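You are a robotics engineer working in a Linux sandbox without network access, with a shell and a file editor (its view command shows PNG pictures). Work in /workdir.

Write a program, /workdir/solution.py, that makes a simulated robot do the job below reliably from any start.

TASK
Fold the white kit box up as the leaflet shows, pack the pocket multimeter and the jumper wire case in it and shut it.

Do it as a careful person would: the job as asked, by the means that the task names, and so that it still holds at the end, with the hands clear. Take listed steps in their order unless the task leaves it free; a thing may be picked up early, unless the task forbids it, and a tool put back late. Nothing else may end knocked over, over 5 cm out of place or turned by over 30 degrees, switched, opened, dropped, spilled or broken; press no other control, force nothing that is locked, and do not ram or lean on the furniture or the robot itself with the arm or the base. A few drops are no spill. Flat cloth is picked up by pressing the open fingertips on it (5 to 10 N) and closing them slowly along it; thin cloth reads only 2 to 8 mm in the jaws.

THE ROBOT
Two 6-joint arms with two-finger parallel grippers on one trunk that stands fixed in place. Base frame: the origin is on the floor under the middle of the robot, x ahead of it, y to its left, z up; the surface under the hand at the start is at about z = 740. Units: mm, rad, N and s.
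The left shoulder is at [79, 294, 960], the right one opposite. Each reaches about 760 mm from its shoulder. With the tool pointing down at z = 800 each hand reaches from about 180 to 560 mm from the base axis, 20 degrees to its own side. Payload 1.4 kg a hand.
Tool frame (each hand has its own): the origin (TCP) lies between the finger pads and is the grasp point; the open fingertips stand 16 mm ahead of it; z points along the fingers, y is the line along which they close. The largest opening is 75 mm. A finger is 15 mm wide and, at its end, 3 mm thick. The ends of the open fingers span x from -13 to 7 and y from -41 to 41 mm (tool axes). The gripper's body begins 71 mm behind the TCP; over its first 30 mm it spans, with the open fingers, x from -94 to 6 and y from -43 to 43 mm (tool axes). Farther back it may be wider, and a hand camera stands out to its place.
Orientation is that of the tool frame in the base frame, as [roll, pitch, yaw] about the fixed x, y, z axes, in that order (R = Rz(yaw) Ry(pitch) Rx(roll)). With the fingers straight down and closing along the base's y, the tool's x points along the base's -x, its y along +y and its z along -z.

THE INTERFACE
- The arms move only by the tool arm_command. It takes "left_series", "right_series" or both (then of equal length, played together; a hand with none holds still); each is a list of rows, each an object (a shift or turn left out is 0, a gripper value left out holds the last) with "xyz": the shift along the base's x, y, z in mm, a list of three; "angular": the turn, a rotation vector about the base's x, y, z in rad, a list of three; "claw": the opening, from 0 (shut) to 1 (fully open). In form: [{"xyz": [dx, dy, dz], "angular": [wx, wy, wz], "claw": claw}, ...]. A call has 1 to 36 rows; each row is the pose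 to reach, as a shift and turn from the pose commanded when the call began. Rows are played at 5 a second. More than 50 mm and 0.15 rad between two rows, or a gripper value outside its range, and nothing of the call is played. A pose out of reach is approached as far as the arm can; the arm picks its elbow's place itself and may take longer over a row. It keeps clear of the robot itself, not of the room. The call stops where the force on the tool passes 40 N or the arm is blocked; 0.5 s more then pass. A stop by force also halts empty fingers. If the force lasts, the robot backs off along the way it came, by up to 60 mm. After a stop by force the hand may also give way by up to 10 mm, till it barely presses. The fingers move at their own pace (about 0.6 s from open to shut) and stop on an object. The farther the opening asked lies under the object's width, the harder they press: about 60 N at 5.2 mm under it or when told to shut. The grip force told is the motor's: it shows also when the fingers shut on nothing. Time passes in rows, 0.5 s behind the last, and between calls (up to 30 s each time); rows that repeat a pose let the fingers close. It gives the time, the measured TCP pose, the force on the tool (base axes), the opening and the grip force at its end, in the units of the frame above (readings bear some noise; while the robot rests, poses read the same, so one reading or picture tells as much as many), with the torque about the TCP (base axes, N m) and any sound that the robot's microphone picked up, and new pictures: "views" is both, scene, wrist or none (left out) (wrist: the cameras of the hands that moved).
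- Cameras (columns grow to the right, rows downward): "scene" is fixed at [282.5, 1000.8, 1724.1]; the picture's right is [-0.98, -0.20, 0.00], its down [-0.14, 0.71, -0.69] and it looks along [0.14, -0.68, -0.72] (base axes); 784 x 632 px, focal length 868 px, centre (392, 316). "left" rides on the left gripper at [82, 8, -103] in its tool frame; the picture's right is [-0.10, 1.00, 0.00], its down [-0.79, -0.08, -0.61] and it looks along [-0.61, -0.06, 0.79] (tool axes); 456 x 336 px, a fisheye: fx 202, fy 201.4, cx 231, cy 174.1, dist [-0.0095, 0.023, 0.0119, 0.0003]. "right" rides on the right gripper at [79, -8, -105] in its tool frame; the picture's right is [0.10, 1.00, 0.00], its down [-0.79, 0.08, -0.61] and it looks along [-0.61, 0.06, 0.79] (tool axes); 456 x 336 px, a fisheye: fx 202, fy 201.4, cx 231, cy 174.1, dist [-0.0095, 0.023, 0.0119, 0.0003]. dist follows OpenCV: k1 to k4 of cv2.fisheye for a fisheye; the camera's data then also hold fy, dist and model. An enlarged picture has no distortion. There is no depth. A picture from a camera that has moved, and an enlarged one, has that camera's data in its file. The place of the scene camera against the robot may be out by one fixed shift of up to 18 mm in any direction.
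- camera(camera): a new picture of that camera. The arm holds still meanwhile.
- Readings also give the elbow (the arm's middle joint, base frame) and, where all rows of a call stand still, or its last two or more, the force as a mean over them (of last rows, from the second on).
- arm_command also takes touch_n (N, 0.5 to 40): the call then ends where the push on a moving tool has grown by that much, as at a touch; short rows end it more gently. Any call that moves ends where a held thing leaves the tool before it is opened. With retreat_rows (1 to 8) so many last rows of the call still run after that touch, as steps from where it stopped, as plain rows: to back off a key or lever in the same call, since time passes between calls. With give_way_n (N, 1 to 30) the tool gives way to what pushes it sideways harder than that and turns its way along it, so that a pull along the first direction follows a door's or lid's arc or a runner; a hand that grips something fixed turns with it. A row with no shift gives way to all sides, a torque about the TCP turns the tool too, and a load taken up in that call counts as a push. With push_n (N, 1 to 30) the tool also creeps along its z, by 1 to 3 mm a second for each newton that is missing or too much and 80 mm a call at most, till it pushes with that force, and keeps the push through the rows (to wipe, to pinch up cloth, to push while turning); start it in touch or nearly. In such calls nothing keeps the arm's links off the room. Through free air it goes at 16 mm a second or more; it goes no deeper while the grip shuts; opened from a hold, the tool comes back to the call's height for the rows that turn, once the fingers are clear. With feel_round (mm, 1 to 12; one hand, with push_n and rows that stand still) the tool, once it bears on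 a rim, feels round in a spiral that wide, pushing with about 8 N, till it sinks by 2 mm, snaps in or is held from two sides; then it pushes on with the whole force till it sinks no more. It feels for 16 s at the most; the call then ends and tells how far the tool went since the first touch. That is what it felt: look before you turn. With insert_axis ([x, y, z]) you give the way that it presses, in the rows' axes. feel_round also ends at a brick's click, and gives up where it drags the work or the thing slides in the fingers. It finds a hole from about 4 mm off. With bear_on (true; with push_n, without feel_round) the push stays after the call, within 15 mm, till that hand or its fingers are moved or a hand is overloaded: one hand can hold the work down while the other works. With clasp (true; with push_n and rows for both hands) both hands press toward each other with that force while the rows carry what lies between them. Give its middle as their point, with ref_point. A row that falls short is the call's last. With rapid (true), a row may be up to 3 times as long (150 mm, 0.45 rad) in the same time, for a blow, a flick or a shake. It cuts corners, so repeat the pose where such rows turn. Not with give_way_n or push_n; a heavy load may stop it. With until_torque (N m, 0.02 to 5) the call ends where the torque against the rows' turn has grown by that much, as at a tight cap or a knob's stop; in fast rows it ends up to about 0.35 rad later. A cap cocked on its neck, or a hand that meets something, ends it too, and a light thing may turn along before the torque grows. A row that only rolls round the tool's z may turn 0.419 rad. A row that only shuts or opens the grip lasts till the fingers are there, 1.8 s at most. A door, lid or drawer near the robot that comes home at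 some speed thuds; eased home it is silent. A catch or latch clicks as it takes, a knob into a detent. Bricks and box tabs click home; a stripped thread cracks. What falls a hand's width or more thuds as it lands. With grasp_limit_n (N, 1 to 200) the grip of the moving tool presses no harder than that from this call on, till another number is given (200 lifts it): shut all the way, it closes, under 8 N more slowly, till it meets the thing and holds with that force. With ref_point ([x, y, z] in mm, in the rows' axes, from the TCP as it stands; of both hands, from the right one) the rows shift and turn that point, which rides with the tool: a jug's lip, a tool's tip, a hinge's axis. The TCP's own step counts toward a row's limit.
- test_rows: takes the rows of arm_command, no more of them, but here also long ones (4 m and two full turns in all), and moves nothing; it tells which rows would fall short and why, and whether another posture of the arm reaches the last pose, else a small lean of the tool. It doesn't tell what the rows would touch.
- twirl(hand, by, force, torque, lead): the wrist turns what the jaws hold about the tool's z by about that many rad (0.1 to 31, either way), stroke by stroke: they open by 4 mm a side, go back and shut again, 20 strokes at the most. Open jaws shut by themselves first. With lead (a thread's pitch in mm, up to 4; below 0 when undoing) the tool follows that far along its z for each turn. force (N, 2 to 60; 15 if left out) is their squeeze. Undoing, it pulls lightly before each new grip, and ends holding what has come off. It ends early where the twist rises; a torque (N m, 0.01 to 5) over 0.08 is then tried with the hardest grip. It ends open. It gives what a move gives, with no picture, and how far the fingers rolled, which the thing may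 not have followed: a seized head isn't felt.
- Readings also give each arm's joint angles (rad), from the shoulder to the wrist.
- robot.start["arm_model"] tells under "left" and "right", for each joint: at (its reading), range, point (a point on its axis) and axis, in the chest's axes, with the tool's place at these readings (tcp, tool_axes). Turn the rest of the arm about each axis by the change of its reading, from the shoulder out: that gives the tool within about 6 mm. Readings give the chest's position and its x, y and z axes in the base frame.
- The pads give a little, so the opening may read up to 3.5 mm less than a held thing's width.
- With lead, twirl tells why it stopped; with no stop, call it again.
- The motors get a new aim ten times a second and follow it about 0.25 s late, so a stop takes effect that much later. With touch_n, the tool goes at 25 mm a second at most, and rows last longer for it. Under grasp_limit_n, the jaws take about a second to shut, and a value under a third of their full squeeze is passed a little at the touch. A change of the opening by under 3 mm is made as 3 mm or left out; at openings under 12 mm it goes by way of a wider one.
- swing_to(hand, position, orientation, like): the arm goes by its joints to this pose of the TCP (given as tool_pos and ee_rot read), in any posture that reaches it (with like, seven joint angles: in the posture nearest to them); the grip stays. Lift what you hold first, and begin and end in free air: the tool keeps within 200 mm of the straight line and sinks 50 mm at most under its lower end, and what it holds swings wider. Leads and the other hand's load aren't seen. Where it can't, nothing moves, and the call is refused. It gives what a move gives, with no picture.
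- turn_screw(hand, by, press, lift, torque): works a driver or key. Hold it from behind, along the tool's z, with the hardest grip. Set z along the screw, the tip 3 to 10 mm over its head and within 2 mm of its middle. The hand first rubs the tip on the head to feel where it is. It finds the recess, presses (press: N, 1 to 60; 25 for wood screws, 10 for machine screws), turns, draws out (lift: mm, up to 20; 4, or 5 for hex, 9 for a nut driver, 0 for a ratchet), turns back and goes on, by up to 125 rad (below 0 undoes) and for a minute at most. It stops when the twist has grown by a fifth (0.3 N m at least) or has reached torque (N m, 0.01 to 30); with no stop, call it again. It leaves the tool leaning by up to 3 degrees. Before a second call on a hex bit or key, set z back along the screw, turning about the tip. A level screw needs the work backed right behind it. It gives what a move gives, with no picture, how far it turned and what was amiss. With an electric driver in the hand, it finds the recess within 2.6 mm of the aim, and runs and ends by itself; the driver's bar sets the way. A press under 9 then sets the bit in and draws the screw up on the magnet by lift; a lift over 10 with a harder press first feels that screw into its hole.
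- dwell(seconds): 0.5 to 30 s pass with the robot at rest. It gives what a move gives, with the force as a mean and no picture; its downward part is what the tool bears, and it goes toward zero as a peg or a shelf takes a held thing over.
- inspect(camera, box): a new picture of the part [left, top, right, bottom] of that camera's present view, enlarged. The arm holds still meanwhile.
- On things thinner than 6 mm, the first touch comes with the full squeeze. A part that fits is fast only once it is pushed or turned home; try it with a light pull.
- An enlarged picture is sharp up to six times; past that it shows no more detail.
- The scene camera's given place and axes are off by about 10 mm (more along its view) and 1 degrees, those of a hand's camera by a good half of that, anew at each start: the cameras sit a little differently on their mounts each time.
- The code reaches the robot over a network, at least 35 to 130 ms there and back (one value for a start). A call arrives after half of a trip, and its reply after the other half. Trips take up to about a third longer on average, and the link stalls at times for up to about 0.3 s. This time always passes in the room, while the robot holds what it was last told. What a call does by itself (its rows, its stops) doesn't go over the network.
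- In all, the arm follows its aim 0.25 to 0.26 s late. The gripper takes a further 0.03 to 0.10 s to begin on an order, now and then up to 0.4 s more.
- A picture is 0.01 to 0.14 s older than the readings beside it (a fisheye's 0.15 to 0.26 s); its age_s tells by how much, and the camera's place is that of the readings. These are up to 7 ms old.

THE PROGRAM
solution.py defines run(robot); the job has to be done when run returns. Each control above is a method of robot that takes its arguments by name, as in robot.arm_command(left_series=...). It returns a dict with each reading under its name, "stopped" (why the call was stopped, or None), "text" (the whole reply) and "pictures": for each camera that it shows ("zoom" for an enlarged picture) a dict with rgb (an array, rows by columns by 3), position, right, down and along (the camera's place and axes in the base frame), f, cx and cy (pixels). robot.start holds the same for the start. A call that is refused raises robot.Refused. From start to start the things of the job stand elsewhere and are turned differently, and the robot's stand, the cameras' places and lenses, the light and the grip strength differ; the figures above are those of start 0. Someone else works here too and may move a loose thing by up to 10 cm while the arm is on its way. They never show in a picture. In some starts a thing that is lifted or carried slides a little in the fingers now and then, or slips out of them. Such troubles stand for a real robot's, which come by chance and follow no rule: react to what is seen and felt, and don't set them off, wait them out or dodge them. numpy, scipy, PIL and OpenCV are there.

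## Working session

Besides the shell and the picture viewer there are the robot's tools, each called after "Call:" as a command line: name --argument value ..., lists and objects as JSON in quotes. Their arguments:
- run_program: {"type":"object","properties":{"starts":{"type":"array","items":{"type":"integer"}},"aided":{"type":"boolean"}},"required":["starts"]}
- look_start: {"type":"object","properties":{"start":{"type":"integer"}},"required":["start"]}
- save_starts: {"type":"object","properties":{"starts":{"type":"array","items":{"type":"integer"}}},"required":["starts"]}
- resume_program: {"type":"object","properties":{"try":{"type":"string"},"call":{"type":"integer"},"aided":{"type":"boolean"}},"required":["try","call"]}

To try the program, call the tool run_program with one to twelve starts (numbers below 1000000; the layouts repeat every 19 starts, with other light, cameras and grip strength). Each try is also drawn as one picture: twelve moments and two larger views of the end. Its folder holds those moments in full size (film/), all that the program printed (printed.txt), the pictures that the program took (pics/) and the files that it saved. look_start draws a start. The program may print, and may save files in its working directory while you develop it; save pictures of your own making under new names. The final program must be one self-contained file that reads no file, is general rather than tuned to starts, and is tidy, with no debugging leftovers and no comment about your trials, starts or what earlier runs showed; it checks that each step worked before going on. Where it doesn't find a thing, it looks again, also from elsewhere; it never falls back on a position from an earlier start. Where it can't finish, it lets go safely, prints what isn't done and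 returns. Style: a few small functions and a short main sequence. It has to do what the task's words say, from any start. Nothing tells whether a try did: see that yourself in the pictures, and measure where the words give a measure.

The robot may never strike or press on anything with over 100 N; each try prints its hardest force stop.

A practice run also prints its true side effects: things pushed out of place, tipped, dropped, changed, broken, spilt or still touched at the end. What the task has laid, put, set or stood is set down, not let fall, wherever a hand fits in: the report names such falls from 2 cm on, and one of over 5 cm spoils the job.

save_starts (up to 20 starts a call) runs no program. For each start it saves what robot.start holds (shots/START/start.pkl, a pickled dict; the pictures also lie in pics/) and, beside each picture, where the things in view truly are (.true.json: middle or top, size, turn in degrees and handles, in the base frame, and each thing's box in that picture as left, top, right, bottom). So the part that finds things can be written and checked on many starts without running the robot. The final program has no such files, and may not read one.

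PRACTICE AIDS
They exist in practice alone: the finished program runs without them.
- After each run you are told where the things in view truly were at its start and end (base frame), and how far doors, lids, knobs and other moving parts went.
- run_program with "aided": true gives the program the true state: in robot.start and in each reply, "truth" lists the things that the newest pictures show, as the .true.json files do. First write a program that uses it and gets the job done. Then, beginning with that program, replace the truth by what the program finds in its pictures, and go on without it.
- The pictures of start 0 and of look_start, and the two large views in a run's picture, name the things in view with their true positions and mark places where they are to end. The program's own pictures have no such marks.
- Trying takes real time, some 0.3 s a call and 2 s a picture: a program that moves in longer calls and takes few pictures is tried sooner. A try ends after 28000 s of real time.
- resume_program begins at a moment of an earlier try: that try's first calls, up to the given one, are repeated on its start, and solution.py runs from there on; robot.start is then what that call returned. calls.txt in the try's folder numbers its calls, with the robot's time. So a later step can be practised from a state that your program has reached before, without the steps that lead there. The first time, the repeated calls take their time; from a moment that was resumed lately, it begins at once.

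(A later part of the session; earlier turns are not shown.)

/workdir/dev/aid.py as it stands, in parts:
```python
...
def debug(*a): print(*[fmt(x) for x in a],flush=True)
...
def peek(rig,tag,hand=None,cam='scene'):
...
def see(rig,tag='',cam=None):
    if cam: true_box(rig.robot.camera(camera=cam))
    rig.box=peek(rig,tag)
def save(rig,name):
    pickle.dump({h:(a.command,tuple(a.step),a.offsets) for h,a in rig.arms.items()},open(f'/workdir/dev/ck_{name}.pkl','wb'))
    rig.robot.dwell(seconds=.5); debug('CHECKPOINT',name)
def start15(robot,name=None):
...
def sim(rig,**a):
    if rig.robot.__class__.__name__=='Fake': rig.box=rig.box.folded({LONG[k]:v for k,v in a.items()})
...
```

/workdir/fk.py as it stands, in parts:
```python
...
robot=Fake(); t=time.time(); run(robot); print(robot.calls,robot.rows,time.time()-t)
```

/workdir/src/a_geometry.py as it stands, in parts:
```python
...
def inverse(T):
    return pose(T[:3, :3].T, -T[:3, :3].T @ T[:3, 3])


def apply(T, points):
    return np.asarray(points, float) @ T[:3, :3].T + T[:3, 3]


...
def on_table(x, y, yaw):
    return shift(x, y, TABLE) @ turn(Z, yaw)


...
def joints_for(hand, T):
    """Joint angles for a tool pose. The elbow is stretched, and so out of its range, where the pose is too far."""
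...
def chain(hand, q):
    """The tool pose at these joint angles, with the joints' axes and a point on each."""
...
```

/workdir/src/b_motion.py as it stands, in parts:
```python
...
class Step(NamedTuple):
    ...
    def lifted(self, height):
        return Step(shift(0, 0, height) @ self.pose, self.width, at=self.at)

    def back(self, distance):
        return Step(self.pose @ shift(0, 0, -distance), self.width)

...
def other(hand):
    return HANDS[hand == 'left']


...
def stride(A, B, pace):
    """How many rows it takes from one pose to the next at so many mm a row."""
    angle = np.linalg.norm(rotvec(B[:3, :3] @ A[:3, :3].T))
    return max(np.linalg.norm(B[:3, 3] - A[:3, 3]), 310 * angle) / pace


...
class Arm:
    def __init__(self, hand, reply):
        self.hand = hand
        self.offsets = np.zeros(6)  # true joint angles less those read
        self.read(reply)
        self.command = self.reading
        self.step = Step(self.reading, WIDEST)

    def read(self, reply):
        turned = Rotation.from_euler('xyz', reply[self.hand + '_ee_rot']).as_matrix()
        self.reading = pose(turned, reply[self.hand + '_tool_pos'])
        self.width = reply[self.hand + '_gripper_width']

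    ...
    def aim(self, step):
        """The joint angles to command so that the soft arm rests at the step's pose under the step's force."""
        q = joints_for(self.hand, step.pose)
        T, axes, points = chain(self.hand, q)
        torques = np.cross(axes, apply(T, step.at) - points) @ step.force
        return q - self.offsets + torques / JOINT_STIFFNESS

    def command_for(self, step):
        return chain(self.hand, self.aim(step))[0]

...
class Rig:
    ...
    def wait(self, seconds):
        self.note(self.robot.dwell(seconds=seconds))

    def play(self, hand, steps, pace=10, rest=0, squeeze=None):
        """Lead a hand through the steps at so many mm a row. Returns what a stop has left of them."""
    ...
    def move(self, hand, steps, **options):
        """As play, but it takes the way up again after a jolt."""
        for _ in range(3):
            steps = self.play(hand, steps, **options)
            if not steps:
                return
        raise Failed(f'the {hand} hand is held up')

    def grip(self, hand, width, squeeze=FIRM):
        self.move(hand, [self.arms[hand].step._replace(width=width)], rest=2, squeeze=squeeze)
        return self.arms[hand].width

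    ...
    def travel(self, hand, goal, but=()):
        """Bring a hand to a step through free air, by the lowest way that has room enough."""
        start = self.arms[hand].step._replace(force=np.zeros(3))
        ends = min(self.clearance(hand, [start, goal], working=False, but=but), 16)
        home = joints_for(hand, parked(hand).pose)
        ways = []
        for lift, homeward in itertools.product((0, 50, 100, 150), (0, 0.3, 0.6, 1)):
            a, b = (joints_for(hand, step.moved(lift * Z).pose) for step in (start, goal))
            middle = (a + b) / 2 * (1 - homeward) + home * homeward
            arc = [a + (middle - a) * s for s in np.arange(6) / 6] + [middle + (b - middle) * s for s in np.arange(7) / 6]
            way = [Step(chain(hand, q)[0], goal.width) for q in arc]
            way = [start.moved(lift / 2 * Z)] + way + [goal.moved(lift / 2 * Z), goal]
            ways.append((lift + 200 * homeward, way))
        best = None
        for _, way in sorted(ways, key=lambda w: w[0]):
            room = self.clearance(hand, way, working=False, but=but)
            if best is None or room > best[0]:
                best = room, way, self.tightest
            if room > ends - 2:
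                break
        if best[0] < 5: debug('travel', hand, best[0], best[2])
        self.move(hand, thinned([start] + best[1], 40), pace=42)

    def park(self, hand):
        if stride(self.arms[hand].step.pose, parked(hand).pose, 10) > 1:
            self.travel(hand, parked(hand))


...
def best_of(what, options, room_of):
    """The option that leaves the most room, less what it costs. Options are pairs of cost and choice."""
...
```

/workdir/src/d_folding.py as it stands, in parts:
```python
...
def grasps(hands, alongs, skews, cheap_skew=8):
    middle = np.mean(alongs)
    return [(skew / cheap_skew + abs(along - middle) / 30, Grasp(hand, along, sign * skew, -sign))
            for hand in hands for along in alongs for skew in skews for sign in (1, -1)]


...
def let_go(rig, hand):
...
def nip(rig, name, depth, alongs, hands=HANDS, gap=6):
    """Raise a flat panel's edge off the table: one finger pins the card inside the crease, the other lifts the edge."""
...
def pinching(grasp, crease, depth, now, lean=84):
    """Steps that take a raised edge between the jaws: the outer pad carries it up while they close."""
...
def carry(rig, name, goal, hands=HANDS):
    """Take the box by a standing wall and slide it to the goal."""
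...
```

```bash
cd /workdir; cat src/d_folding.py
```

```text
# ---------------------------------------------------------------- folding

class Grasp(NamedTuple):
    """A way to come at a panel: with which hand, where along its crease, slanted how far and which way round."""
    hand: str
    along: float
    skew: float
    flip: int

    def step(self, crease, point, lean, width, finger=0, force=np.zeros(3)):
        """The fingers parallel to a panel folded by lean, with a fingertip (1 inner, -1 outer, 0 both) at the point."""
        out, slant = ray(lean), ray(self.skew)
        z = -out * slant[0] + Z * slant[1]
        x = self.flip * (out * slant[1] + Z * slant[0])
        axes = np.array([x, cross(z, x), z]).T
        tip = np.array([np.interp(x @ out, (-0.1, 0.1), (5, -8)) if abs(self.skew) < 45 else -1.5, finger * width / 2 * (axes[:, 1] @ ray(lean + 90)), 16])
        return Step(crease @ pose(axes, point + self.along * Z - axes @ tip), width, force, tip)

    def astride(self, crease, angle, radius, width, force=np.zeros(3)):
        return self.step(crease, radius * ray(angle), angle, width, force=force)


def grasps(hands, alongs, skews, cheap_skew=8):
    middle = np.mean(alongs)
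    return [(skew / cheap_skew + abs(along - middle) / 30, Grasp(hand, along, sign * skew, -sign))
            for hand in hands for along in alongs for skew in skews for sign in (1, -1)]


def pointing(azimuth, tilt, roll):
    """Tool axes: the fingers point down, with the wrist tilted toward the azimuth."""
    return (turn(ray(azimuth + 90), tilt) @ turn(Z, azimuth + roll) @ turn(Y, 180))[:3, :3]


def touching(axes, point, toward, width=0, force=0):
    """The step in which the shut fingertips, coming along `toward`, touch a face at the point and push on it."""
    corners = np.array([(x, y, 16) for x in (-8, 5) for y in (-3, 3)])
    reach = corners @ axes.T @ toward
    tip = corners[reach > reach.max() - 1].mean(0)
    return Step(pose(axes, point - axes @ tip), width, force * toward, tip)


def holds(rig, hand, force=14):
    """Ways for a hand to press the base down, leaning out of the other hand's way."""
    away = heading(rig.box.frame) + 90 * SIDE[hand]
    return [((45 - tilt) / 5 + abs(swing) / 15 + abs(abs(roll) - 90) / 15 + abs(x) / 30 + abs(y - 50) / 30,
             touching(pointing(away + swing, tilt, roll), apply(rig.box.frame, (x, y, CARD)), -Z, force=force))
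            for swing in (0, -30, 30) for tilt in (45, 35, 25) for roll in (90, -90, 55, -55, 125, -125)
            for x in (0, -45, 45) for y in ((50,) if hand == 'left' else (-25, 0, 25, 50))]


def hold(rig, hand, work, box=None):
    """A hand presses the base down where it leaves room for the other hand's steps."""
    arm, mate = rig.arms[hand], rig.arms[other(hand)].bulk(work)
    if arm.step.force.any() and rig.clearance(hand, [arm.step], box, mate=mate) > 4:
        return
    step = best_of('hold the box', holds(rig, hand), lambda s: min(
        rig.clearance(hand, [s], box, mate=mate), rig.alone(hand, [s, s.lifted(60)])))
    let_go(rig, hand)
    if rig.clearance(hand, [step, step.lifted(60)]) < 20:
        rig.park(other(hand))
    rig.travel(hand, step.lifted(60))
    rig.move(hand, [step.lifted(10)], pace=20, squeeze=FIRM)
    rig.move(hand, [step.lifted(-4)], pace=4)
    rig.move(hand, [step], pace=16)


def let_go(rig, hand):
    step = rig.arms[hand].step
    if step.force.any():
        rig.move(hand, [step.lifted(0)], pace=20)
        if rig.arms[hand].width > step.width + 1:
            rig.grip(hand, 36)
        rig.move(hand, [rig.arms[hand].step.lifted(60)], pace=20)


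def nip(rig, name, depth, alongs, hands=HANDS, gap=6):
    """Raise a flat panel's edge off the table: one finger pins the card inside the crease, the other lifts the edge."""
    crease = rig.box.crease(name)
    pin = np.array([depth + gap - WIDEST + 1, CARD / 2, 0])

    def steps(grasp, level=87):
        down = grasp.step(crease, pin, level, WIDEST - 1, 1)
        pressed = down._replace(force=-20 * Z, at=down.at * (1, 0.55, 1))
        rocked = [grasp.step(crease, pin, level + lean, WIDEST - 9 - lean / 4, 1, -20 * Z) for lean in (1, 4, 12, 21, 30)]
        return [down.lifted(50), down.lifted(8), down.lifted(-5), pressed] + rocked

    grasp = best_of('raise the ' + name, grasps(hands, alongs, (0, 12, 24), 2), lambda g: (
        rig.alone if len(hands) > 1 else rig.clearance)(g.hand, steps(g)))
    hand, arm, level = grasp.hand, rig.arms[grasp.hand], 87
    if len(hands) > 1:
        rig.park(other(hand))
    rig.travel(hand, steps(grasp)[0])
    for change in (2, 1.8, 1.5, 1, 1):
        above, near, touching, pressing, *rocked = steps(grasp, level)
        rig.move(hand, [near], pace=20, rest=1, squeeze=FIRM)
        rig.move(hand, [touching], pace=4)
        rig.move(hand, [pressing], pace=14)
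        before = apply(arm.pose, TIP) @ crease[:3, 0] + arm.width / 2
        peek(rig, f'pressed {level}', hand, None)
        rig.play(hand, [pressing._replace(width=0)], rest=3, squeeze=8)
        peek(rig, 'closed', hand, None)
        advance = before - apply(arm.pose, TIP) @ crease[:3, 0] - arm.width / 2
        debug('advance', advance, arm.width)
        if 1.5 < advance < gap + 7:
            break
        level += change * np.sign(gap - advance)
        rig.move(hand, [near._replace(width=arm.width)], pace=14)
    held = all(not rig.play(hand, [step._replace(width=0)], pace=pace, squeeze=8) and arm.width > depth - 8
               for step, pace in zip(rocked, (3, 3, 9, 9, 9)))
    if held:
        rig.wait(4)
    peek(rig, f'rocked {held}', hand, None)
    last = arm.step._replace(width=min(arm.width + 8, WIDEST))
    rig.play(hand, [last], squeeze=FIRM)
    rig.move(hand, [last.lifted(0), last.lifted(50)], pace=20)
    return held


def pinching(grasp, crease, depth, now, lean=84):
    """Steps that take a raised edge between the jaws: the outer pad carries it up while they close."""
    bite = min(depth * ray(now)[1], 15)
    ready = grasp.step(crease, depth * ray(now) - (bite + 1.5) * ray(lean) + 9 * X, lean, 56, -1)
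    closing, down = [], -3 * Z * (bite < 15)
    for width in (32, 20, 11, 3):
        angle = max(now, lean - np.degrees(np.arctan2(width - 3, bite)))
        step = grasp.step(crease, depth * ray(angle) - bite * ray(lean) - ray(lean + 90), lean, width, -1, down * (width > 11))
        closing.append(step._replace(width=0))
    return [ready.back(55), ready.back(10), ready._replace(force=down)], closing, depth - bite


def pinch(rig, hand, opened, closing):
    rig.travel(hand, opened[0])
    rig.move(hand, opened[1:2], pace=20)
    rig.move(hand, opened[2:], pace=4)
    rig.move(hand, closing[:1], pace=50, squeeze=14)
    rig.wait(1.5)
    rig.move(hand, closing[1:], pace=4)
    held = rig.grip(hand, 0)
    peek(rig, 'gripped', hand)
    return 1 < held < 7


def swinging(grasp, crease, start, end, radius, force=0 * Z):
    return [grasp.astride(crease, angle, radius, 0, force) for angle in np.linspace(start, end, 2 + int(abs(end - start) / 10))]


def bend(rig, name, depth, alongs, hands=HANDS, peak=153, force=27, seconds=7):
    """Take a raised panel between the jaws and crease it far enough over that it springs back to about upright."""
    crease, now = rig.box.crease(name), rig.box.angles[name]

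    def steps(grasp):
        opened, closing, radius = pinching(grasp, crease, depth, now)
        over = swinging(grasp, crease, 85, 126, radius)
        pressed = [grasp.step(crease, radius * ray(angle) + CARD / 2 * ray(angle - 90), lean, width, -1,
                              crease[:3, :3] @ (-push / 5, -push, 0))
                   for angle, lean, width, push in (
                       (139, 122, 14, force * 0.45), ((139 + peak) / 2, 112, 20, force * 0.75), (peak, 108, 22, force))]
        return opened, closing, over + [over[-1]._replace(force=-force * 0.37 * Z)], pressed, pressed[1::-1] + over[:0:-1]

    grasp = best_of('bend the ' + name, grasps(hands, alongs, (0, 15, 25, 35)), lambda g: rig.alone(
        g.hand, sum(steps(g), [])[::2], moving=[name]))
    hand, (opened, closing, over, down, back) = grasp.hand, steps(grasp)
    if len(hands) > 1:
        rig.park(other(hand))
    else:
        hold(rig, other(hand), opened + over[::2] + down)
    pinch(rig, hand, opened, closing)
    rig.move(hand, over, pace=20)
    for st in down:
        rig.move(hand, [st], pace=14)
        peek(rig, 'down', hand)
    rig.wait(seconds)
    peek(rig, 'peak', hand)
    rig.move(hand, back[:3], pace=10, rest=2)
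    rig.move(hand, back[3:], pace=20)
    rig.grip(hand, 30)
    rig.move(hand, [rig.arms[hand].step.back(50)], pace=20)


def twisting(grasp, crease, now, start, peak, radius):
    """Steps that take a panel between the jaws from the end of its crease, and roll it round that."""
    opened = grasp.step(crease, radius * ray(now), start, 44)
    over = swinging(grasp, crease, start, peak, radius, 0 * Z)
    back = swinging(grasp, crease, peak, 0.58 * peak, radius, 0 * Z)
    loose = back[-1]._replace(width=24)
    return [opened.back(35), opened], over, back, [loose, loose.back(35)]


def twist(rig, hand, name, options, steps, moving):
    holder = other(hand)
    stands = [rig.arms[holder].bulk([step]) for _, step in holds(rig, holder) if rig.alone(holder, [step]) > 6]

    def room(choice):
        work = sum(steps(choice), [])[::2]
        own, bulk = rig.alone(hand, work, moving=moving), rig.arms[hand].bulk(work)
        return own if own < -2 else min(own, max(apart(bulk, stand) for stand in stands))

    coming, over, back, leaving = steps(best_of('fold the ' + name, options, room))
    hold(rig, holder, coming + over[::2] + leaving)
    rig.travel(hand, coming[0])
    rig.move(hand, coming[1:], pace=15)
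    rig.move(hand, over[:1], pace=5, rest=3, squeeze=FIRM)
    peek(rig, 'gripped', hand)
    rig.move(hand, over[1:], pace=25)
    rig.wait(6)
    peek(rig, 'peak', hand)
    rig.move(hand, back, pace=25)
    rig.move(hand, leaving[:1], rest=2)
    rig.move(hand, leaving[1:], pace=20)


def fold_ear(rig, hand, name):
    side, now = PANELS[name].parent, rig.box.angles[name]
    up = np.sign(rig.box.crease(name)[2, 2])
    crease = rig.box.folded({side: 87}).crease(name)

    def steps(choice):
        grasp, ahead, peak = choice
        return twisting(grasp, crease, now, now + ahead, peak, 39)

    options = [(abs(slant) / 5 + ahead / 4 + (peak < 150) * 20 + (150 - peak) / 4,
                (Grasp(hand, 27 * up, -up * (90 + slant), flip), ahead, peak))
               for slant in (0, -8, -15, 8) for flip in (1, -1) for ahead in (0, 20, 40, 55) for peak in (150, 135, 120, 90)
               if peak > 1.7 * now + 10]
    twist(rig, hand, name, options, steps, [side])


def carry(rig, name, goal, hands=HANDS):
    """Take the box by a standing wall and slide it to the goal."""
    angle = rig.box.angles[name]
    way = [Box(blend(rig.box.frame, goal, share), rig.box.angles) for share in np.linspace(0, 1, 5)]

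    def steps(grasp):
        return [grasp.astride(box.crease(name), angle, 25, 0) for box in way]

    def room(grasp):
        first, *_, last = steps(grasp)
        return min(rig.alone(grasp.hand, [step._replace(width=44), step.back(50)], box=box, moving=[name])
                   for step, box in ((first, way[0]), (last, way[-1])))

    grasp = best_of('move the box', grasps(hands, (-35, 0, 35), (0, 15, 25, 35)), room)
    hand, (first, *rest) = grasp.hand, steps(grasp)
    rig.park(other(hand))
    rig.travel(hand, first._replace(width=44).back(50))
    rig.move(hand, [first._replace(width=44)], pace=15)
    rig.grip(hand, 0)
    rig.move(hand, rest, pace=12, rest=1)
    rig.grip(hand, 30)
    rig.move(hand, [rig.arms[hand].step.back(50)], pace=20)
    rig.box = way[-1]


def rolled(box, wall, top):
    """The box with its front wall at one angle, and another shared by the two creases at that wall's top."""
    return box.folded({'front wall': wall, 'wall top': top / 2, 'inner wall': top / 2})


def raise_front(rig):
    """Take the inner wall by its edge and draw the front wall up against the ears."""
    box, crease = rig.box, rig.box.crease('wall top')
    edge = apply(inverse(crease) @ box.frames['inner wall'], (0, -179, CARD / 2))
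    now, depth = np.degrees(np.arctan2(edge[1], edge[0])), np.hypot(*edge[:2])

    def steps(grasp):
        opened, closing, radius = pinching(grasp, crease, depth, now)

        def at(wall, top, force):
            return grasp.astride(rolled(box, wall, top).crease('inner wall'), top / 2, radius - 3, 0, force)

        up = [at(wall, 82 - wall * 0.8, wall / 25 * box.frame[:3, :3] @ (0, ray(wall)[1], ray(wall)[0]))
              for wall in np.linspace(0, 88, 8)]
        return opened, closing, up, [at(70, 14, 0 * Z), at(54, 14, 0 * Z)]

    grasp = best_of('raise the front wall', grasps(['right'], (-15, 0, 15), (0, 15, 25)), lambda g: rig.clearance(
        'right', sum(steps(g), [])[::2], moving=['front wall']))
    opened, closing, up, back = steps(grasp)
    pinch(rig, 'right', opened, closing)
    rig.move('right', up, pace=12)
    rig.wait(6)
    peek(rig, 'peak', 'right')
    rig.move('right', back, pace=12)
    rig.grip('right', 30)
    rig.move('right', [rig.arms['right'].step.back(50)], pace=20)


def roll_over(rig):
    """One finger rolls the inner wall over the ears, the other backs the front wall; then they squeeze both."""
    box, crease = rig.box, rig.box.crease('front wall')
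    wall, top = box.angles['front wall'], box.angles['wall top'] + box.angles['inner wall']

    def steps(grasp):
        def at(inward, height, width, lean=90, push=(0, 0)):
            return grasp.step(crease, np.array([-inward, height, 0]), lean, width, 1, crease[:3, :3] @ (-push[0], -push[1], 0))

        def behind(wall, off, lean):
            inner = inverse(crease) @ rolled(box, wall, top).crease('inner wall')
            outward, height, _ = apply(inner, (28, -off, 0))
            return at(-outward, height, 56, lean)

        near = behind(wall, 20, 75)
        over = [behind(wall, 5, 75), behind(70, 3, 85), behind(90, 0, 90)]
        over += [at(28, 63, 56, push=(1, 4)), at(30, 48, 56, push=(1, 6)), at(29, 36, 48, push=(0, 7))]
        down = [at(24, 26, 28, push=(0, 7)), at(16, 12, 19, push=(0, 5)), at(8, 8, 11, push=(0, 2))]
        return [near.back(60), near], over, [step._replace(width=0) for step in down]

    def room(grasp):
        way = sum(steps(grasp), [])
        return min(rig.clearance('right', way[:-1], moving=['front wall']),
                   max(rig.clearance('left', [s], rolled(box, 90, 180), mate=rig.arms['right'].bulk(way[-1:])) for _, s in props(rig)[::5]))

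    grasp = best_of('roll the wall over', grasps(['right'], (-45, 0, 45), (0, 12, 24), 3), room)
    coming, over, squeezing = steps(grasp)
    rig.travel('right', coming[0])
    rig.move('right', coming[1:], pace=20)
    rig.move('right', over, pace=10)
    peek(rig, 'over', 'right')
    rig.move('right', squeezing[:1], pace=10, rest=3, squeeze=10)
    peek(rig, 'light', 'right')
    rig.move('right', squeezing[1:], pace=6, rest=6, squeeze=FIRM)
    peek(rig, 'down', 'right')
    rig.move('right', [squeezing[-1]._replace(force=-15 * Z)], pace=14)
    peek(rig, 'squeezed', 'right')
    rig.box = rolled(box, 90, 180)
    save(rig, 'squeezed')


def props(rig, opening=14):
    """Ways for the left hand to stand one fingertip on the base, with the other against the inner wall."""
    options = []
    for swing, tilt, roll, x in itertools.product((0, -20, 20), (45, 55, 35), (90, -90), (0, -45, 45)):
        axes = pointing(heading(rig.box.frame) + 90 + swing, tilt, roll)
        corners = np.array([(a, b * (opening / 2 + 3), 16) for a in (-8, 5) for b in (-1, 1)])
        local = corners @ axes.T @ rig.box.frame[:3, :3]
        lowest = corners[np.argsort(local[:, 2])[:2]].mean(0)
        place = apply(rig.box.frame, (x, -73.3 - local[:, 1].min(), CARD - local[:, 2].min()))
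        options.append((abs(swing) / 5 + abs(tilt - 45) / 3, Step(pose(axes, place), opening, -20 * Z, lowest)))
    return options


def prop(rig):
    inward = rig.box.frame[:3, 1]
    step = best_of('prop the inner wall', props(rig), lambda s: rig.clearance('left', [s, s.lifted(8).moved(30 * inward)]))
    held = rig.arms['left'].step
    rig.move('left', [held.lifted(0), held.lifted(25)], pace=20)
    rig.travel('left', step.lifted(25).moved(50 * inward))
    rig.move('left', [step.lifted(6).moved(12 * inward)], pace=15)
    rig.move('left', [step.lifted(4)._replace(force=-3 * inward)], pace=4)
    peek(rig, 'against', 'left')
    rig.move('left', [step._replace(force=-3 * inward - 3 * Z)], pace=4)
    rig.move('left', [step._replace(force=-3 * inward + step.force)], pace=16)
    peek(rig, 'propped', 'left')


def press_home(rig):
    """Press on the front wall's top till its tabs click into the base."""
    loose = rig.arms['right'].step.lifted(0)._replace(width=40)
    rig.move('right', [loose], rest=2, squeeze=FIRM)
    peek(rig, 'loose', 'right')
    rig.move('right', [loose.lifted(75)], pace=20)
    yaw = heading(rig.box.frame)
    options = [(tilt / 3 + abs(x) / 30 + abs(abs(roll) - 90) / 10,
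                Step(pose(axes, apply(rig.box.frame, (x, -76, 53)) - axes @ TIP), 0, -28 * Z))
               for tilt, azimuth in ((0, 0), (15, -45), (15, -135), (25, 180), (25, 0)) for roll in (90, -90, 55, -55, 125, -125) for x in (0, -45, 45)
               for axes in [(turn(ray(yaw + azimuth + 90), tilt) @ turn(Z, yaw + roll) @ turn(Y, 180))[:3, :3]]]
    step = best_of('press the wall home', options, lambda s: rig.clearance('right', [s, s.lifted(30)]))
    rig.travel('right', step.lifted(30))
    rig.move('right', [step.lifted(8)], pace=10)
    peek(rig, 'above', 'right')
    rig.move('right', [step._replace(force=-3 * Z)], pace=4)
    rig.move('right', [step._replace(force=-22 * Z)], pace=14)
    peek(rig, f'press', 'right')
    for w in (18, 22, 26):
        rig.move('left', [rig.arms['left'].step._replace(width=w)], rest=3)
        peek(rig, f'push', 'left')
    rig.move('right', [step._replace(force=-30 * Z)], pace=14)
    peek(rig, f'press', 'right')
    let_go(rig, 'right')


def raise_lid(rig):
    """Take the lid by its flap and draw the back wall up against the ears."""
    box = rig.box

    def steps(grasp):
        opened, closing, radius = pinching(grasp, box.crease('lid flap'), 38.3, box.angles['lid flap'])

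        def at(wall, lid, flap, force=0):
            crease = box.folded({'back wall': wall, 'lid': lid}).crease('lid flap')
            return grasp.astride(crease, flap, radius, 0, force * crease[:3, 1])

        up = [at(wall, wall / 12, 84 - wall * 1.1, wall / 90) for wall in np.linspace(0, 90, 10)] + [at(90, 26, -15, 1)]
        return opened, closing, up, [at(75, 18, -10), at(54, 15, 0)]

    grasp = best_of('raise the lid', grasps(['left'], (-30, 0, 30), (0, 15, 25)), lambda g: rig.alone(
        'left', sum(steps(g), [])[::2], moving=['back wall']))
    opened, closing, up, back = steps(grasp)
    hold(rig, 'right', up, box.folded({'back wall': 90, 'lid': 26}))
    pinch(rig, 'left', opened, closing)
    rig.move('left', up, pace=20)
    rig.wait(6)
    peek(rig, 'peak', 'left')
    rig.move('left', back, pace=20)
    rig.grip('left', 30)
    rig.move('left', [rig.arms['left'].step.back(40)], pace=20)


def fold_wing(rig, name):
    box, now = rig.box, rig.box.angles[name]
    wall, lid = box.angles['back wall'], box.angles['lid']
    up = np.sign(box.crease(name)[2, 2])

    def steps(choice):
        grasp, ahead, lift, peak = choice

        def at(angle, share):
            raised = min(wall + lift * share, 90)
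            crease = box.folded({'back wall': raised, 'lid': lid + wall + lift * share - raised}).crease(name)
            return grasp.astride(crease, angle, 30, 0)

        opened = grasp.step(box.crease(name), 30 * ray(now), now + ahead, 50)
        over = [at(now + ahead + (peak - now - ahead) * share, share) for share in np.linspace(0, 1, 11)]
        back = [at(peak - 0.42 * peak * share, 1 - share) for share in np.linspace(0, 1, 6)]
        loose = back[-1]._replace(width=24)
        return [opened.back(40), opened], over, back, [loose, loose.back(40)]

    options = [(abs(slant) / 5 + ahead / 4 + abs(lift) / 8 + (peak < 145) * 20 + (145 - peak) / 4,
                (Grasp('left', -40 * up, -up * (90 + slant), flip), ahead, lift, peak))
               for slant in (0, -10, -20) for flip in (1, -1) for ahead in (0, 20, 40) for lift in (0, 15, 30, 45)
               for peak in (145, 90) if peak > 1.7 * now + 10]
    twist(rig, 'left', name, options, steps, [name])
```

```bash
cd /workdir; cat dev/aid.py dev/fake.py fk.py dev/s_flaps.py dev/s_back.py
```

```text
# development harness: builds the namespace from src/*.py, with truth-based beliefs
import glob,pickle,os,json
for f in sorted(glob.glob('/workdir/src/*.py')): exec(compile(open(f).read(),f,'exec'))
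np.set_printoptions(suppress=True,precision=1,linewidth=200)
RIG=[None]
def fmt(a):
    if isinstance(a,(float,np.floating)): return round(float(a),1)
    if isinstance(a,tuple): return tuple(fmt(x) for x in a)
    if isinstance(a,dict): return {k:fmt(v) for k,v in a.items()}
    return a
def debug(*a): print(*[fmt(x) for x in a],flush=True)
def describe(o):
    if isinstance(o,np.ndarray) and o.shape==(3,3): o=Step(pose(o),0)
    if isinstance(o,Step): return f"z{np.round(o.pose[:3,2],2).tolist()} x{np.round(o.pose[:3,0],2).tolist()}"
    if isinstance(o,tuple): return ' '.join(str(describe(x)) for x in o)
    return fmt(o)
TRUTH={}; HIDE=[]
def true_box(reply):
    for t in reply.get('truth') or []: TRUTH[t['name'].replace('white kit box','').strip() or 'base']=t
    new={t['name'].replace('white kit box','').strip() or 'base':t for t in reply.get('truth') or []}
    ang={k:t['now'] for k,t in TRUTH.items() if 'now' in t}
    b=TRUTH['base']; x0=np.r_[b['centre'][:2],b['yaw']]
    flat=Box(pose(),ang)
    loc=[];tgt=[]
    for k,t in new.items():
        if 'pivot' in t:
            a=flat.crease(k); loc.append((a[:3,3],a[:3,2])); tgt.append(t['pivot'])
    def res(x):
        B=on_table(*x); out=[x[:2]-x0[:2],[(x[2]-x0[2])*.7]]
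        for (p,a),t in zip(loc,tgt): out.append(np.cross(apply(B,p)-t,B[:3,:3]@a))
        return np.concatenate(out)
    x=least_squares(res,x0).x
    return Box(on_table(*x),ang)
SHORT=lambda k:''.join(w[0] for w in k.split())+('' if k!='lid flap' else 'p')
def show(box): return f"{box.frame[0,3]:.0f},{box.frame[1,3]:.0f},{heading(box.frame):.1f} "+(f"z{TRUTH['base']['centre'][2]} t{TRUTH['base']['tilt']} " if TRUTH['base']['centre'][2]>742 else '')+' '.join(f'{SHORT(k)}={v:.0f}' for k,v in box.angles.items() if abs(v)>1 and SHORT(k) not in HIDE)
def peek(rig,tag,hand=None,cam='scene'):
    box=true_box(rig.robot.camera(camera=cam)) if cam else rig.box
    s=''
    if hand:
        a=rig.arms[hand]; B=inverse(box.frame); e=B[:3,:3]@(a.pose[:3,3]-a.step.pose[:3,3]); de=np.degrees(B[:3,:3]@rotvec(a.pose[:3,:3]@a.step.pose[:3,:3].T))
        s=f" | {hand[0]} {apply(B@a.pose,(5,a.width/2,16))}{apply(B@a.pose,(5,-a.width/2,16))} e{e}{de} w{a.width} F{np.round(rig.reply[hand+'_contact_force']).astype(int)}"
        s=' '.join(s.split())
    debug(f"[{rig.reply['time_s']}]",tag,show(box)+s)
    return box
def see(rig,tag='',cam=None):
    if cam: true_box(rig.robot.camera(camera=cam))
    rig.box=peek(rig,tag)
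def save(rig,name):
    pickle.dump({h:(a.command,tuple(a.step),a.offsets) for h,a in rig.arms.items()},open(f'/workdir/dev/ck_{name}.pkl','wb'))
    rig.robot.dwell(seconds=.5); debug('CHECKPOINT',name)
def start15(robot,name=None):
    rig=Rig(robot); RIG[0]=rig; rig.reply=robot.start
    for h,o in (('left',[0.04,0.5,-0.45,0.28,-0.65,-5.03]),('right',[-1.16,2.22,-2.56,3.6,0.17,-3.37])):
        a=rig.arms[h]; a.offsets=np.radians(o); a.step=Step(a.pose,a.width)
    if name:
        for h,(c,s,o) in pickle.load(open(f'/workdir/dev/ck_{name}.pkl','rb')).items(): rig.arms[h].command=c; rig.arms[h].step=Step(*s)
    rig.things['leaflet']=Block('leaflet',on_table(635,175,11)@turn(Y,27),(0,-210,0),(150,210,297))
    see(rig,'start')
    return rig

def sim(rig,**a):
    if rig.robot.__class__.__name__=='Fake': rig.box=rig.box.folded({LONG[k]:v for k,v in a.items()})
LONG={SHORT(k):k for k in PANELS}
# offline stand-in for the robot: follows commands exactly
exec(open('/workdir/dev/aid.py').read())
class Fake:
    def __init__(s,n=15):
        s.start=pickle.load(open(f'/workdir/shots/{n}/start.pkl','rb')); s.r=dict(s.start); s.n=n; s.rows=0; s.calls=0
        s.r['truth']=json.load(open(f'/workdir/shots/{n}/pics/000_scene.true.json'))['things']
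    def arm_command(s,**k):
        s.calls+=1
        for h in HANDS:
            if h+'_series' in k:
                r=k[h+'_series'][-1]; s.rows+=len(k[h+'_series'])
                s.r[h+'_tool_pos']=np.array(s.r[h+'_tool_pos'])+r['xyz']
                s.r[h+'_ee_rot']=(Rotation.from_rotvec(r['angular'])*Rotation.from_euler('xyz',s.r[h+'_ee_rot'])).as_euler('xyz')
                s.r[h+'_gripper_width']=max(2,r['claw']*75)
        return s.r
    def dwell(s,**k): return s.r
    def camera(s,**k): return s.r
exec(open('/workdir/dev/fake.py').read())
import time
src=open('/workdir/solution.py').read().split('\n',1)[1]; exec(src)
def save(*a): pass
_see=see
def peek(*a,**k): pass
def see(rig,tag='',cam=None):
    if rig.box is None: rig.box=true_box(rig.robot.camera())
robot=Fake(); t=time.time(); run(robot); print(robot.calls,robot.rows,time.time()-t)
exec(open('/workdir/dev/aid.py').read())
HIDE+='rs ls lfe rfe fw wt iw rbe lbe'.split()
def run(robot):
    rig=start15(robot,'ears'); sim(rig,rs=89,ls=89,rfe=90,rbe=88,lfe=90,lbe=88,fw=90,iw=90,wt=90)
    if robot.__class__.__name__=='Fake': rig.box=Box(on_table(359,93,0),rig.box.angles)
    let_go(rig,'right'); rig.park('right')
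    carry(rig,'right side',on_table(400,60,0),['left']); 
    if robot.__class__.__name__!='Fake': see(rig,'carried')
    for e,k,al,peak in (('right lid wing','rlw',(50,65,80),158),('left lid wing','llw',(-50,-65,-80),158),('lid flap','lfp',(-30,0,30),170)):
        for _ in range(3):
            if rig.box.angles[e]<12: nip(rig,e,38.2,al,['left']); see(rig,'-->','left'); sim(rig,**{k:16})
        if rig.box.angles[e]<12: return
        bend(rig,e,38.2,al,['left'],peak=peak,force=6); see(rig,'==>','left'); sim(rig,**{k:94})
    save(rig,'flaps')
exec(open('/workdir/dev/aid.py').read())
def run(robot):
    rig=start15(robot,'latched'); sim(rig,rs=89,ls=89,rfe=90,rbe=-42,lfe=90,lbe=-42,fw=90,iw=90,wt=90)
    if robot.__class__.__name__=='Fake': rig.box=Box(on_table(360,96,0),rig.box.angles)
    pass
    for e,k in (('left back ear','lbe'),('right back ear','rbe')):
        for _ in range(2):
            if rig.box.angles[e]<80: fold_ear(rig,'left',e); see(rig,'-->'); sim(rig,**{k:88})
    save(rig,'ears')
    for _ in range(3):
        if rig.box.angles['lid flap']<14: nip(rig,'lid flap',38.3,(-30,0,30),['left']); see(rig,'-->'); sim(rig,lfp=16)
    raise_lid(rig); see(rig,'==>'); sim(rig,bw=53,l=15,lfp=0)
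    save(rig,'lid')
    if robot.__class__.__name__=='Fake':
        fold_wing(rig,'left lid wing'); fold_wing(rig,'right lid wing')
```

```bash
cd /workdir; ls runs | tail -8; ls pics | head; ls start0/pics; cat dev/old_nip2.py | head -60; cat last.sh; cat shots/15/pics/000_scene.true.json | python -c "
import json,sys
d=json.load(sys.stdin)
for t in d['things']: print(t)
"
```

```text
057_start15
058_start15
059_start15
060_start15
061_start15
062_start15
063_start15
064_start15
000_left.json
000_left.png
000_right.json
000_right.png
000_scene.json
000_scene.png


# ---------------------------------------------------------------- folding

class Grasp(NamedTuple):
    """A way to come at a panel: with which hand, where along its crease, and slanted how far along it."""
    hand: str
    along: float
    skew: float

    def step(self, crease, point, lean, width, finger=0, force=np.zeros(3)):
        """The fingers parallel to a panel folded by lean, with a fingertip (1 inner, -1 outer, 0 both) at the point."""
        out, slant = ray(lean), ray(self.skew)
        z = -out * slant[0] + Z * slant[1]
        x = -np.copysign(1, self.skew) * (out * slant[1] + Z * slant[0])
        axes = np.array([x, cross(z, x), z]).T
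        tip = np.array([5, finger * width / 2 * (axes[:, 1] @ ray(lean + 90)), 16])
        return Step(crease @ pose(axes, point + self.along * Z - axes @ tip), width, force, tip)

    def astride(self, crease, angle, radius, width, force=np.zeros(3)):
        return self.step(crease, radius * ray(angle), angle, width, force=force)


def grasps(hands, alongs, skews, cheap_skew=8):
    middle = np.mean(alongs)
    return [(skew / cheap_skew + abs(along - middle) / 30, Grasp(hand, along, sign * (skew + 0.01)))
            for hand in hands for along in alongs for skew in skews for sign in (1, -1)]


def other(hand):
    return HANDS[hand == 'left']


def pointing(azimuth, tilt, roll):
    """Tool axes: the fingers point down, with the wrist tilted toward the azimuth."""
    return (turn(ray(azimuth + 90), tilt) @ turn(Z, azimuth + roll) @ turn(Y, 180))[:3, :3]


def touching(axes, point, toward, width=0, force=0):
    """The step in which the shut fingertips, coming along `toward`, touch a face at the point and push on it."""
    corners = np.array([(x, y, 16) for x in (-8, 5) for y in (-3, 3)])
    reach = corners @ axes.T @ toward
    tip = corners[reach > reach.max() - 1].mean(0)
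    return Step(pose(axes, point - axes @ tip), width, force * toward, tip)


def holds(rig, hand, point, force=18):
    """Ways for a hand to press the base down at a point, leaning out of the other hand's way."""
    away = heading(rig.box.frame) + 90 * SIDE[hand]
    place = apply(rig.box.frame, (*point, CARD))
    return [((45 - tilt) / 2 + abs(swing) / 15, touching(pointing(away + swing, tilt, roll), place, -Z, force=force))
            for swing in (0, -25, 25) for tilt in (45, 35, 25) for roll in (90, -90, 45, -45, 135, -135)]


def hold(rig, hand, point):
    step = best_of('hold the box', holds(rig, hand, point), lambda s: rig.clearance(hand, [s, s.lifted(60)]))
    rig.travel(hand, step.lifted(60))
    rig.move(hand, [step.lifted(10)], pace=20, squeeze=FIRM)
    rig.move(hand, [step._replace(force=step.force / 8)], pace=4)
    rig.move(hand, [step], pace=16)
#!/bin/bash
cat $(ls -d /workdir/runs/* | tail -1)/printed.txt | cut -c1-${2:-200} | head -${1:-60}
{'name': 'white kit box', 'centre': [408.0, 105.0, 741.0], 'size': [193.0, 163.0, 3.0], 'yaw': 5.0, 'tilt': 0, 'foot_top_z': [740.0, 743.0], 'box': [313, 300, 434, 438]}
{'name': 'pocket multimeter', 'centre': [339.0, -268.0, 751.0], 'size': [54.0, 108.0, 23.0], 'yaw': -165.0, 'tilt': 0, 'foot_top_z': [740.0, 763.0], 'box': [590, 382, 659, 437]}
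{'name': 'white kit box inside', 'top': [408.0, 107.0, 743.0], 'size': [166.0, 126.0], 'yaw': 5.0}
{'name': 'jumper wire case', 'centre': [467.0, -211.0, 749.0], 'size': [50.0, 115.0, 18.0], 'yaw': 131.0, 'tilt': 0, 'foot_top_z': [740.0, 758.0], 'box': [544, 293, 615, 364]}
{'name': 'white kit box inner wall', 'centre': [421.0, -53.0, 741.0], 'handles': [[422.0, -68.0, 741.0]], 'moves': 'turns', 'axis': [-1.0, -0.08, 0.0], 'pivot': [419.0, -30.0, 741.0], 'now': 0.0, 'shut_open': [90.0, 0.0], 'box': [455, 298, 502, 421]}
{'name': 'white kit box wall top', 'centre': [419.0, -26.0, 741.0], 'moves': 'turns', 'axis': [-1.0, -0.08, 0.0], 'pivot': [419.0, -23.0, 741.0], 'now': -0.0, 'shut_open': [90.0, 0.0], 'box': [451, 299, 471, 421]}
{'name': 'white kit box left front ear', 'centre': [297.0, -12.0, 741.0], 'handles': [[309.0, -34.0, 741.0]], 'moves': 'turns', 'axis': [-1.0, -0.08, 0.0], 'pivot': [294.0, 17.0, 741.0], 'now': -0.0, 'shut_open': [90.0, 0.0], 'box': [432, 425, 477, 458]}
{'name': 'white kit box lid flap', 'centre': [383.0, 405.0, 741.0], 'handles': [[382.0, 417.0, 741.0]], 'moves': 'turns', 'axis': [1.0, 0.08, 0.0], 'pivot': [385.0, 386.0, 741.0], 'now': 0.0, 'shut_open': [90.0, 0.0], 'box': [152, 327, 180, 444]}
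{'name': 'white kit box front wall', 'centre': [417.0, 0.0, 741.0], 'moves': 'turns', 'axis': [-1.0, -0.08, 0.0], 'pivot': [415.0, 24.0, 741.0], 'now': -0.0, 'shut_open': [90.0, 0.0], 'box': [420, 297, 468, 427]}
{'name': 'white kit box left lid wing', 'centre': [281.0, 304.0, 741.0], 'handles': [[268.0, 313.0, 741.0]], 'moves': 'turns', 'axis': [-0.08, 1.0, 0.0], 'pivot': [300.0, 302.0, 741.0], 'now': 0.0, 'shut_open': [90.0, 0.0], 'box': [184, 437, 283, 474]}
{'name': 'white kit box lid', 'centre': [391.0, 310.0, 741.0], 'moves': 'turns', 'axis': [1.0, 0.08, 0.0], 'pivot': [398.0, 234.0, 741.0], 'now': 0.0, 'shut_open': [90.0, 0.0], 'box': [179, 315, 287, 448]}
{'name': 'white kit box right front ear', 'centre': [537.0, 8.0, 741.0], 'handles': [[534.0, -15.0, 741.0]], 'moves': 'turns', 'axis': [-1.0, -0.08, 0.0], 'pivot': [535.0, 37.0, 741.0], 'now': -0.0, 'shut_open': [90.0, 0.0], 'box': [415, 271, 456, 299]}
{'name': 'white kit box left back ear', 'centre': [280.0, 200.0, 741.0], 'handles': [[288.0, 221.0, 741.0]], 'moves': 'turns', 'axis': [1.0, 0.08, 0.0], 'pivot': [281.0, 173.0, 741.0], 'now': 0.0, 'shut_open': [90.0, 0.0], 'box': [285, 439, 325, 471]}
{'name': 'white kit box left side', 'centre': [288.0, 95.0, 741.0], 'moves': 'turns', 'axis': [-0.08, 1.0, 0.0], 'pivot': [312.0, 97.0, 741.0], 'now': 0.0, 'shut_open': [90.0, 0.0], 'box': [323, 426, 436, 470]}
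{'name': 'white kit box right lid wing', 'centre': [501.0, 322.0, 741.0], 'handles': [[513.0, 334.0, 741.0]], 'moves': 'turns', 'axis': [0.08, -1.0, 0.0], 'pivot': [483.0, 318.0, 741.0], 'now': 0.0, 'shut_open': [90.0, 0.0], 'box': [184, 294, 277, 323]}
{'name': 'white kit box back wall', 'centre': [399.0, 210.0, 741.0], 'moves': 'turns', 'axis': [1.0, 0.08, 0.0], 'pivot': [401.0, 187.0, 741.0], 'now': -0.0, 'shut_open': [90.0, 0.0], 'box': [281, 310, 321, 440]}
```

View /workdir/start0/pics/000_scene.png

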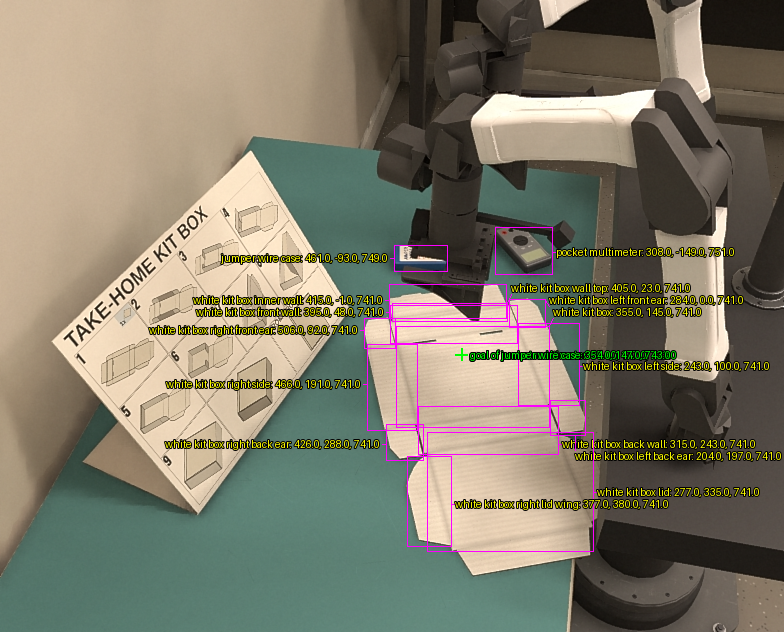

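```bash
cd /workdir; python - <<'E'
import re
p='src/b_motion.py'; s=open(p).read()
s=s.replace("""        self.offsets = np.zeros(6)  # true joint angles less those read
""","""        self.offsets = np.zeros(6)  # true joint angles less those read
        self.trim = np.zeros(6)  # what is added to the command against the joints' friction
""")
s=s.replace("""    def command_for(self, step):
        return chain(self.hand, self.aim(step))[0]""","""    def command_for(self, step):
        return chain(self.hand, self.aim(step) + self.trim)[0]""")
s=s.replace("""    def grip(self, hand, width""","""    def settle(self, hand, within=1.0):
        \"\"\"Lead the command on till the hand has truly come to its step.\"\"\"
        arm = self.arms[hand]
        for _ in range(3):
            if stride(arm.pose, arm.step.pose, within) < 1:
                break
            arm.trim = np.clip(arm.trim + joints_for(hand, arm.step.pose) - joints_for(hand, arm.pose), -0.15, 0.15)
            self.move(hand, [arm.step], pace=20, rest=1)

    def grip(self, hand, width""")
s=s.replace("""        start = self.arms[hand].step._replace(force=np.zeros(3))
""","""        start, self.arms[hand].trim = self.arms[hand].step._replace(force=np.zeros(3)), np.zeros(6)
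""")
open(p,'w').write(s)
p='src/d_folding.py'; s=open(p).read()
a=s.index('def nip('); b=s.index('def pinching(')
s=s[:a]+'''def nip(rig, name, depth, alongs, hands=HANDS, gap=6, inset=18, force=22, squeeze=10, tweak=0):
    """Raise a flat panel's edge off the table: one finger pins the card inside the crease, the other lifts the edge."""
    crease, width = rig.box.crease(name), depth + gap + inset
    pin, level = np.array([-inset, CARD / 2, 0]), 90 - np.degrees(CARD / width) + tweak

    def steps(grasp):
        down = grasp.step(crease, pin, level - 1, width, 1)
        pressed = down._replace(force=-force * Z, at=down.at * (1, 0.6, 1))
        easing = [grasp.step(crease, pin, level + lean, width - gap * min(lean + 1, 3) / 3, 1, -force * Z) for lean in range(8)]
        rocked = [grasp.step(crease, pin, level + lean, width - gap - lean / 4, 1, -force * Z) for lean in (12, 21, 30)]
        return [down.lifted(50), down.lifted(8), down.lifted(-5), pressed], easing, rocked

    grasp = best_of('raise the ' + name, grasps(hands, alongs, (0, 12, 24), 2), lambda g: (
        rig.alone if len(hands) > 1 else rig.clearance)(g.hand, sum(steps(g), [])[::2]))
    hand, arm = grasp.hand, rig.arms[grasp.hand]
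    (above, near, touching, pressing), easing, rocked = steps(grasp)

    def tell(tag):
        T = inverse(crease) @ arm.pose
        a, b = sorted((apply(T, (5, s * arm.width / 2, 16)) for s in (1, -1)), key=lambda p: p[0])
        debug(' ', tag, f'in {a[0]:.1f},{a[1]:.1f} out {b[0]:.1f},{b[1]:.1f} lean {np.degrees(np.arctan2(-T[1, 2], -T[0, 2])):.1f} w{arm.width} F{rig.reply[hand + "_contact_force"][2]:.0f} g{rig.reply[hand + "_gripper_force"]:.0f}')

    if len(hands) > 1:
        rig.park(other(hand))
    rig.travel(hand, above)
    rig.move(hand, [near], pace=20, rest=1, squeeze=FIRM)
    rig.settle(hand)
    tell('near')
    rig.move(hand, [touching], pace=4)
    tell('touch')
    rig.move(hand, [pressing], pace=14)
    tell('press')
    held = True
    for step, pace in [(s, 10) for s in easing] + [(s, 9) for s in rocked]:
        rig.play(hand, [step._replace(width=0)], pace=pace, squeeze=squeeze)
        tell('')
        if arm.width < depth - 8:
            held = False
            break
    if held:
        rig.wait(4)
    peek(rig, f'rocked {held}', hand, None)
    last = arm.step._replace(width=min(arm.width + 8, WIDEST))
    rig.play(hand, [last], squeeze=FIRM)
    rig.move(hand, [last.lifted(0), last.lifted(50)], pace=20)
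    return held


'''+s[b:]
s=s.replace("""    rig.move(hand, over, pace=20)
    for st in down:""","""    rig.move(hand, over[:-1], pace=20)
    peek(rig, 'over', hand)
    rig.settle(hand, 6)
    peek(rig, 'settled', hand)
    rig.move(hand, over[-1:], pace=20)
    for st in down:""")
s=s.replace("""    rig.move(hand, back[:3], pace=10, rest=2)
""","""    rig.move(hand, back[:3], pace=10, rest=2)
    rig.arms[hand].trim *= 0
""")
open(p,'w').write(s)
E
cat > solution.py <<'E'
exec(open('/workdir/dev/aid.py').read())
HIDE+='rs ls lfe rfe fw wt iw rbe lbe'.split()
def run(robot):
    rig=start15(robot,'ears'); sim(rig,rs=89,ls=89,rfe=90,rbe=88,lfe=90,lbe=88,fw=90,iw=90,wt=90)
    if robot.__class__.__name__=='Fake': rig.box=Box(on_table(359,93,0),rig.box.angles)
    let_go(rig,'right'); rig.park('right')
    carry(rig,'right side',on_table(400,60,0),['left']); 
    if robot.__class__.__name__!='Fake': see(rig,'carried')
    save(rig,'carried')
    for e,k,al,peak in (('right lid wing','rlw',(50,65,80),158),('left lid wing','llw',(-50,-65,-80),158),('lid flap','lfp',(-30,0,30),170)):
        nip(rig,e,38.2,al,['left']); see(rig,'-->','left'); sim(rig,**{k:16})
    save(rig,'nipped')
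E
python fk.py | tail -3
```

```text
  press in 190.6,71.1 out 252.4,64.2 lean 83.9 w62.2 F0 g0
   in 223.7,67.9 out 225.7,67.8 lean 86.1 w2 F0 g0
40 239 0.4113166332244873
```

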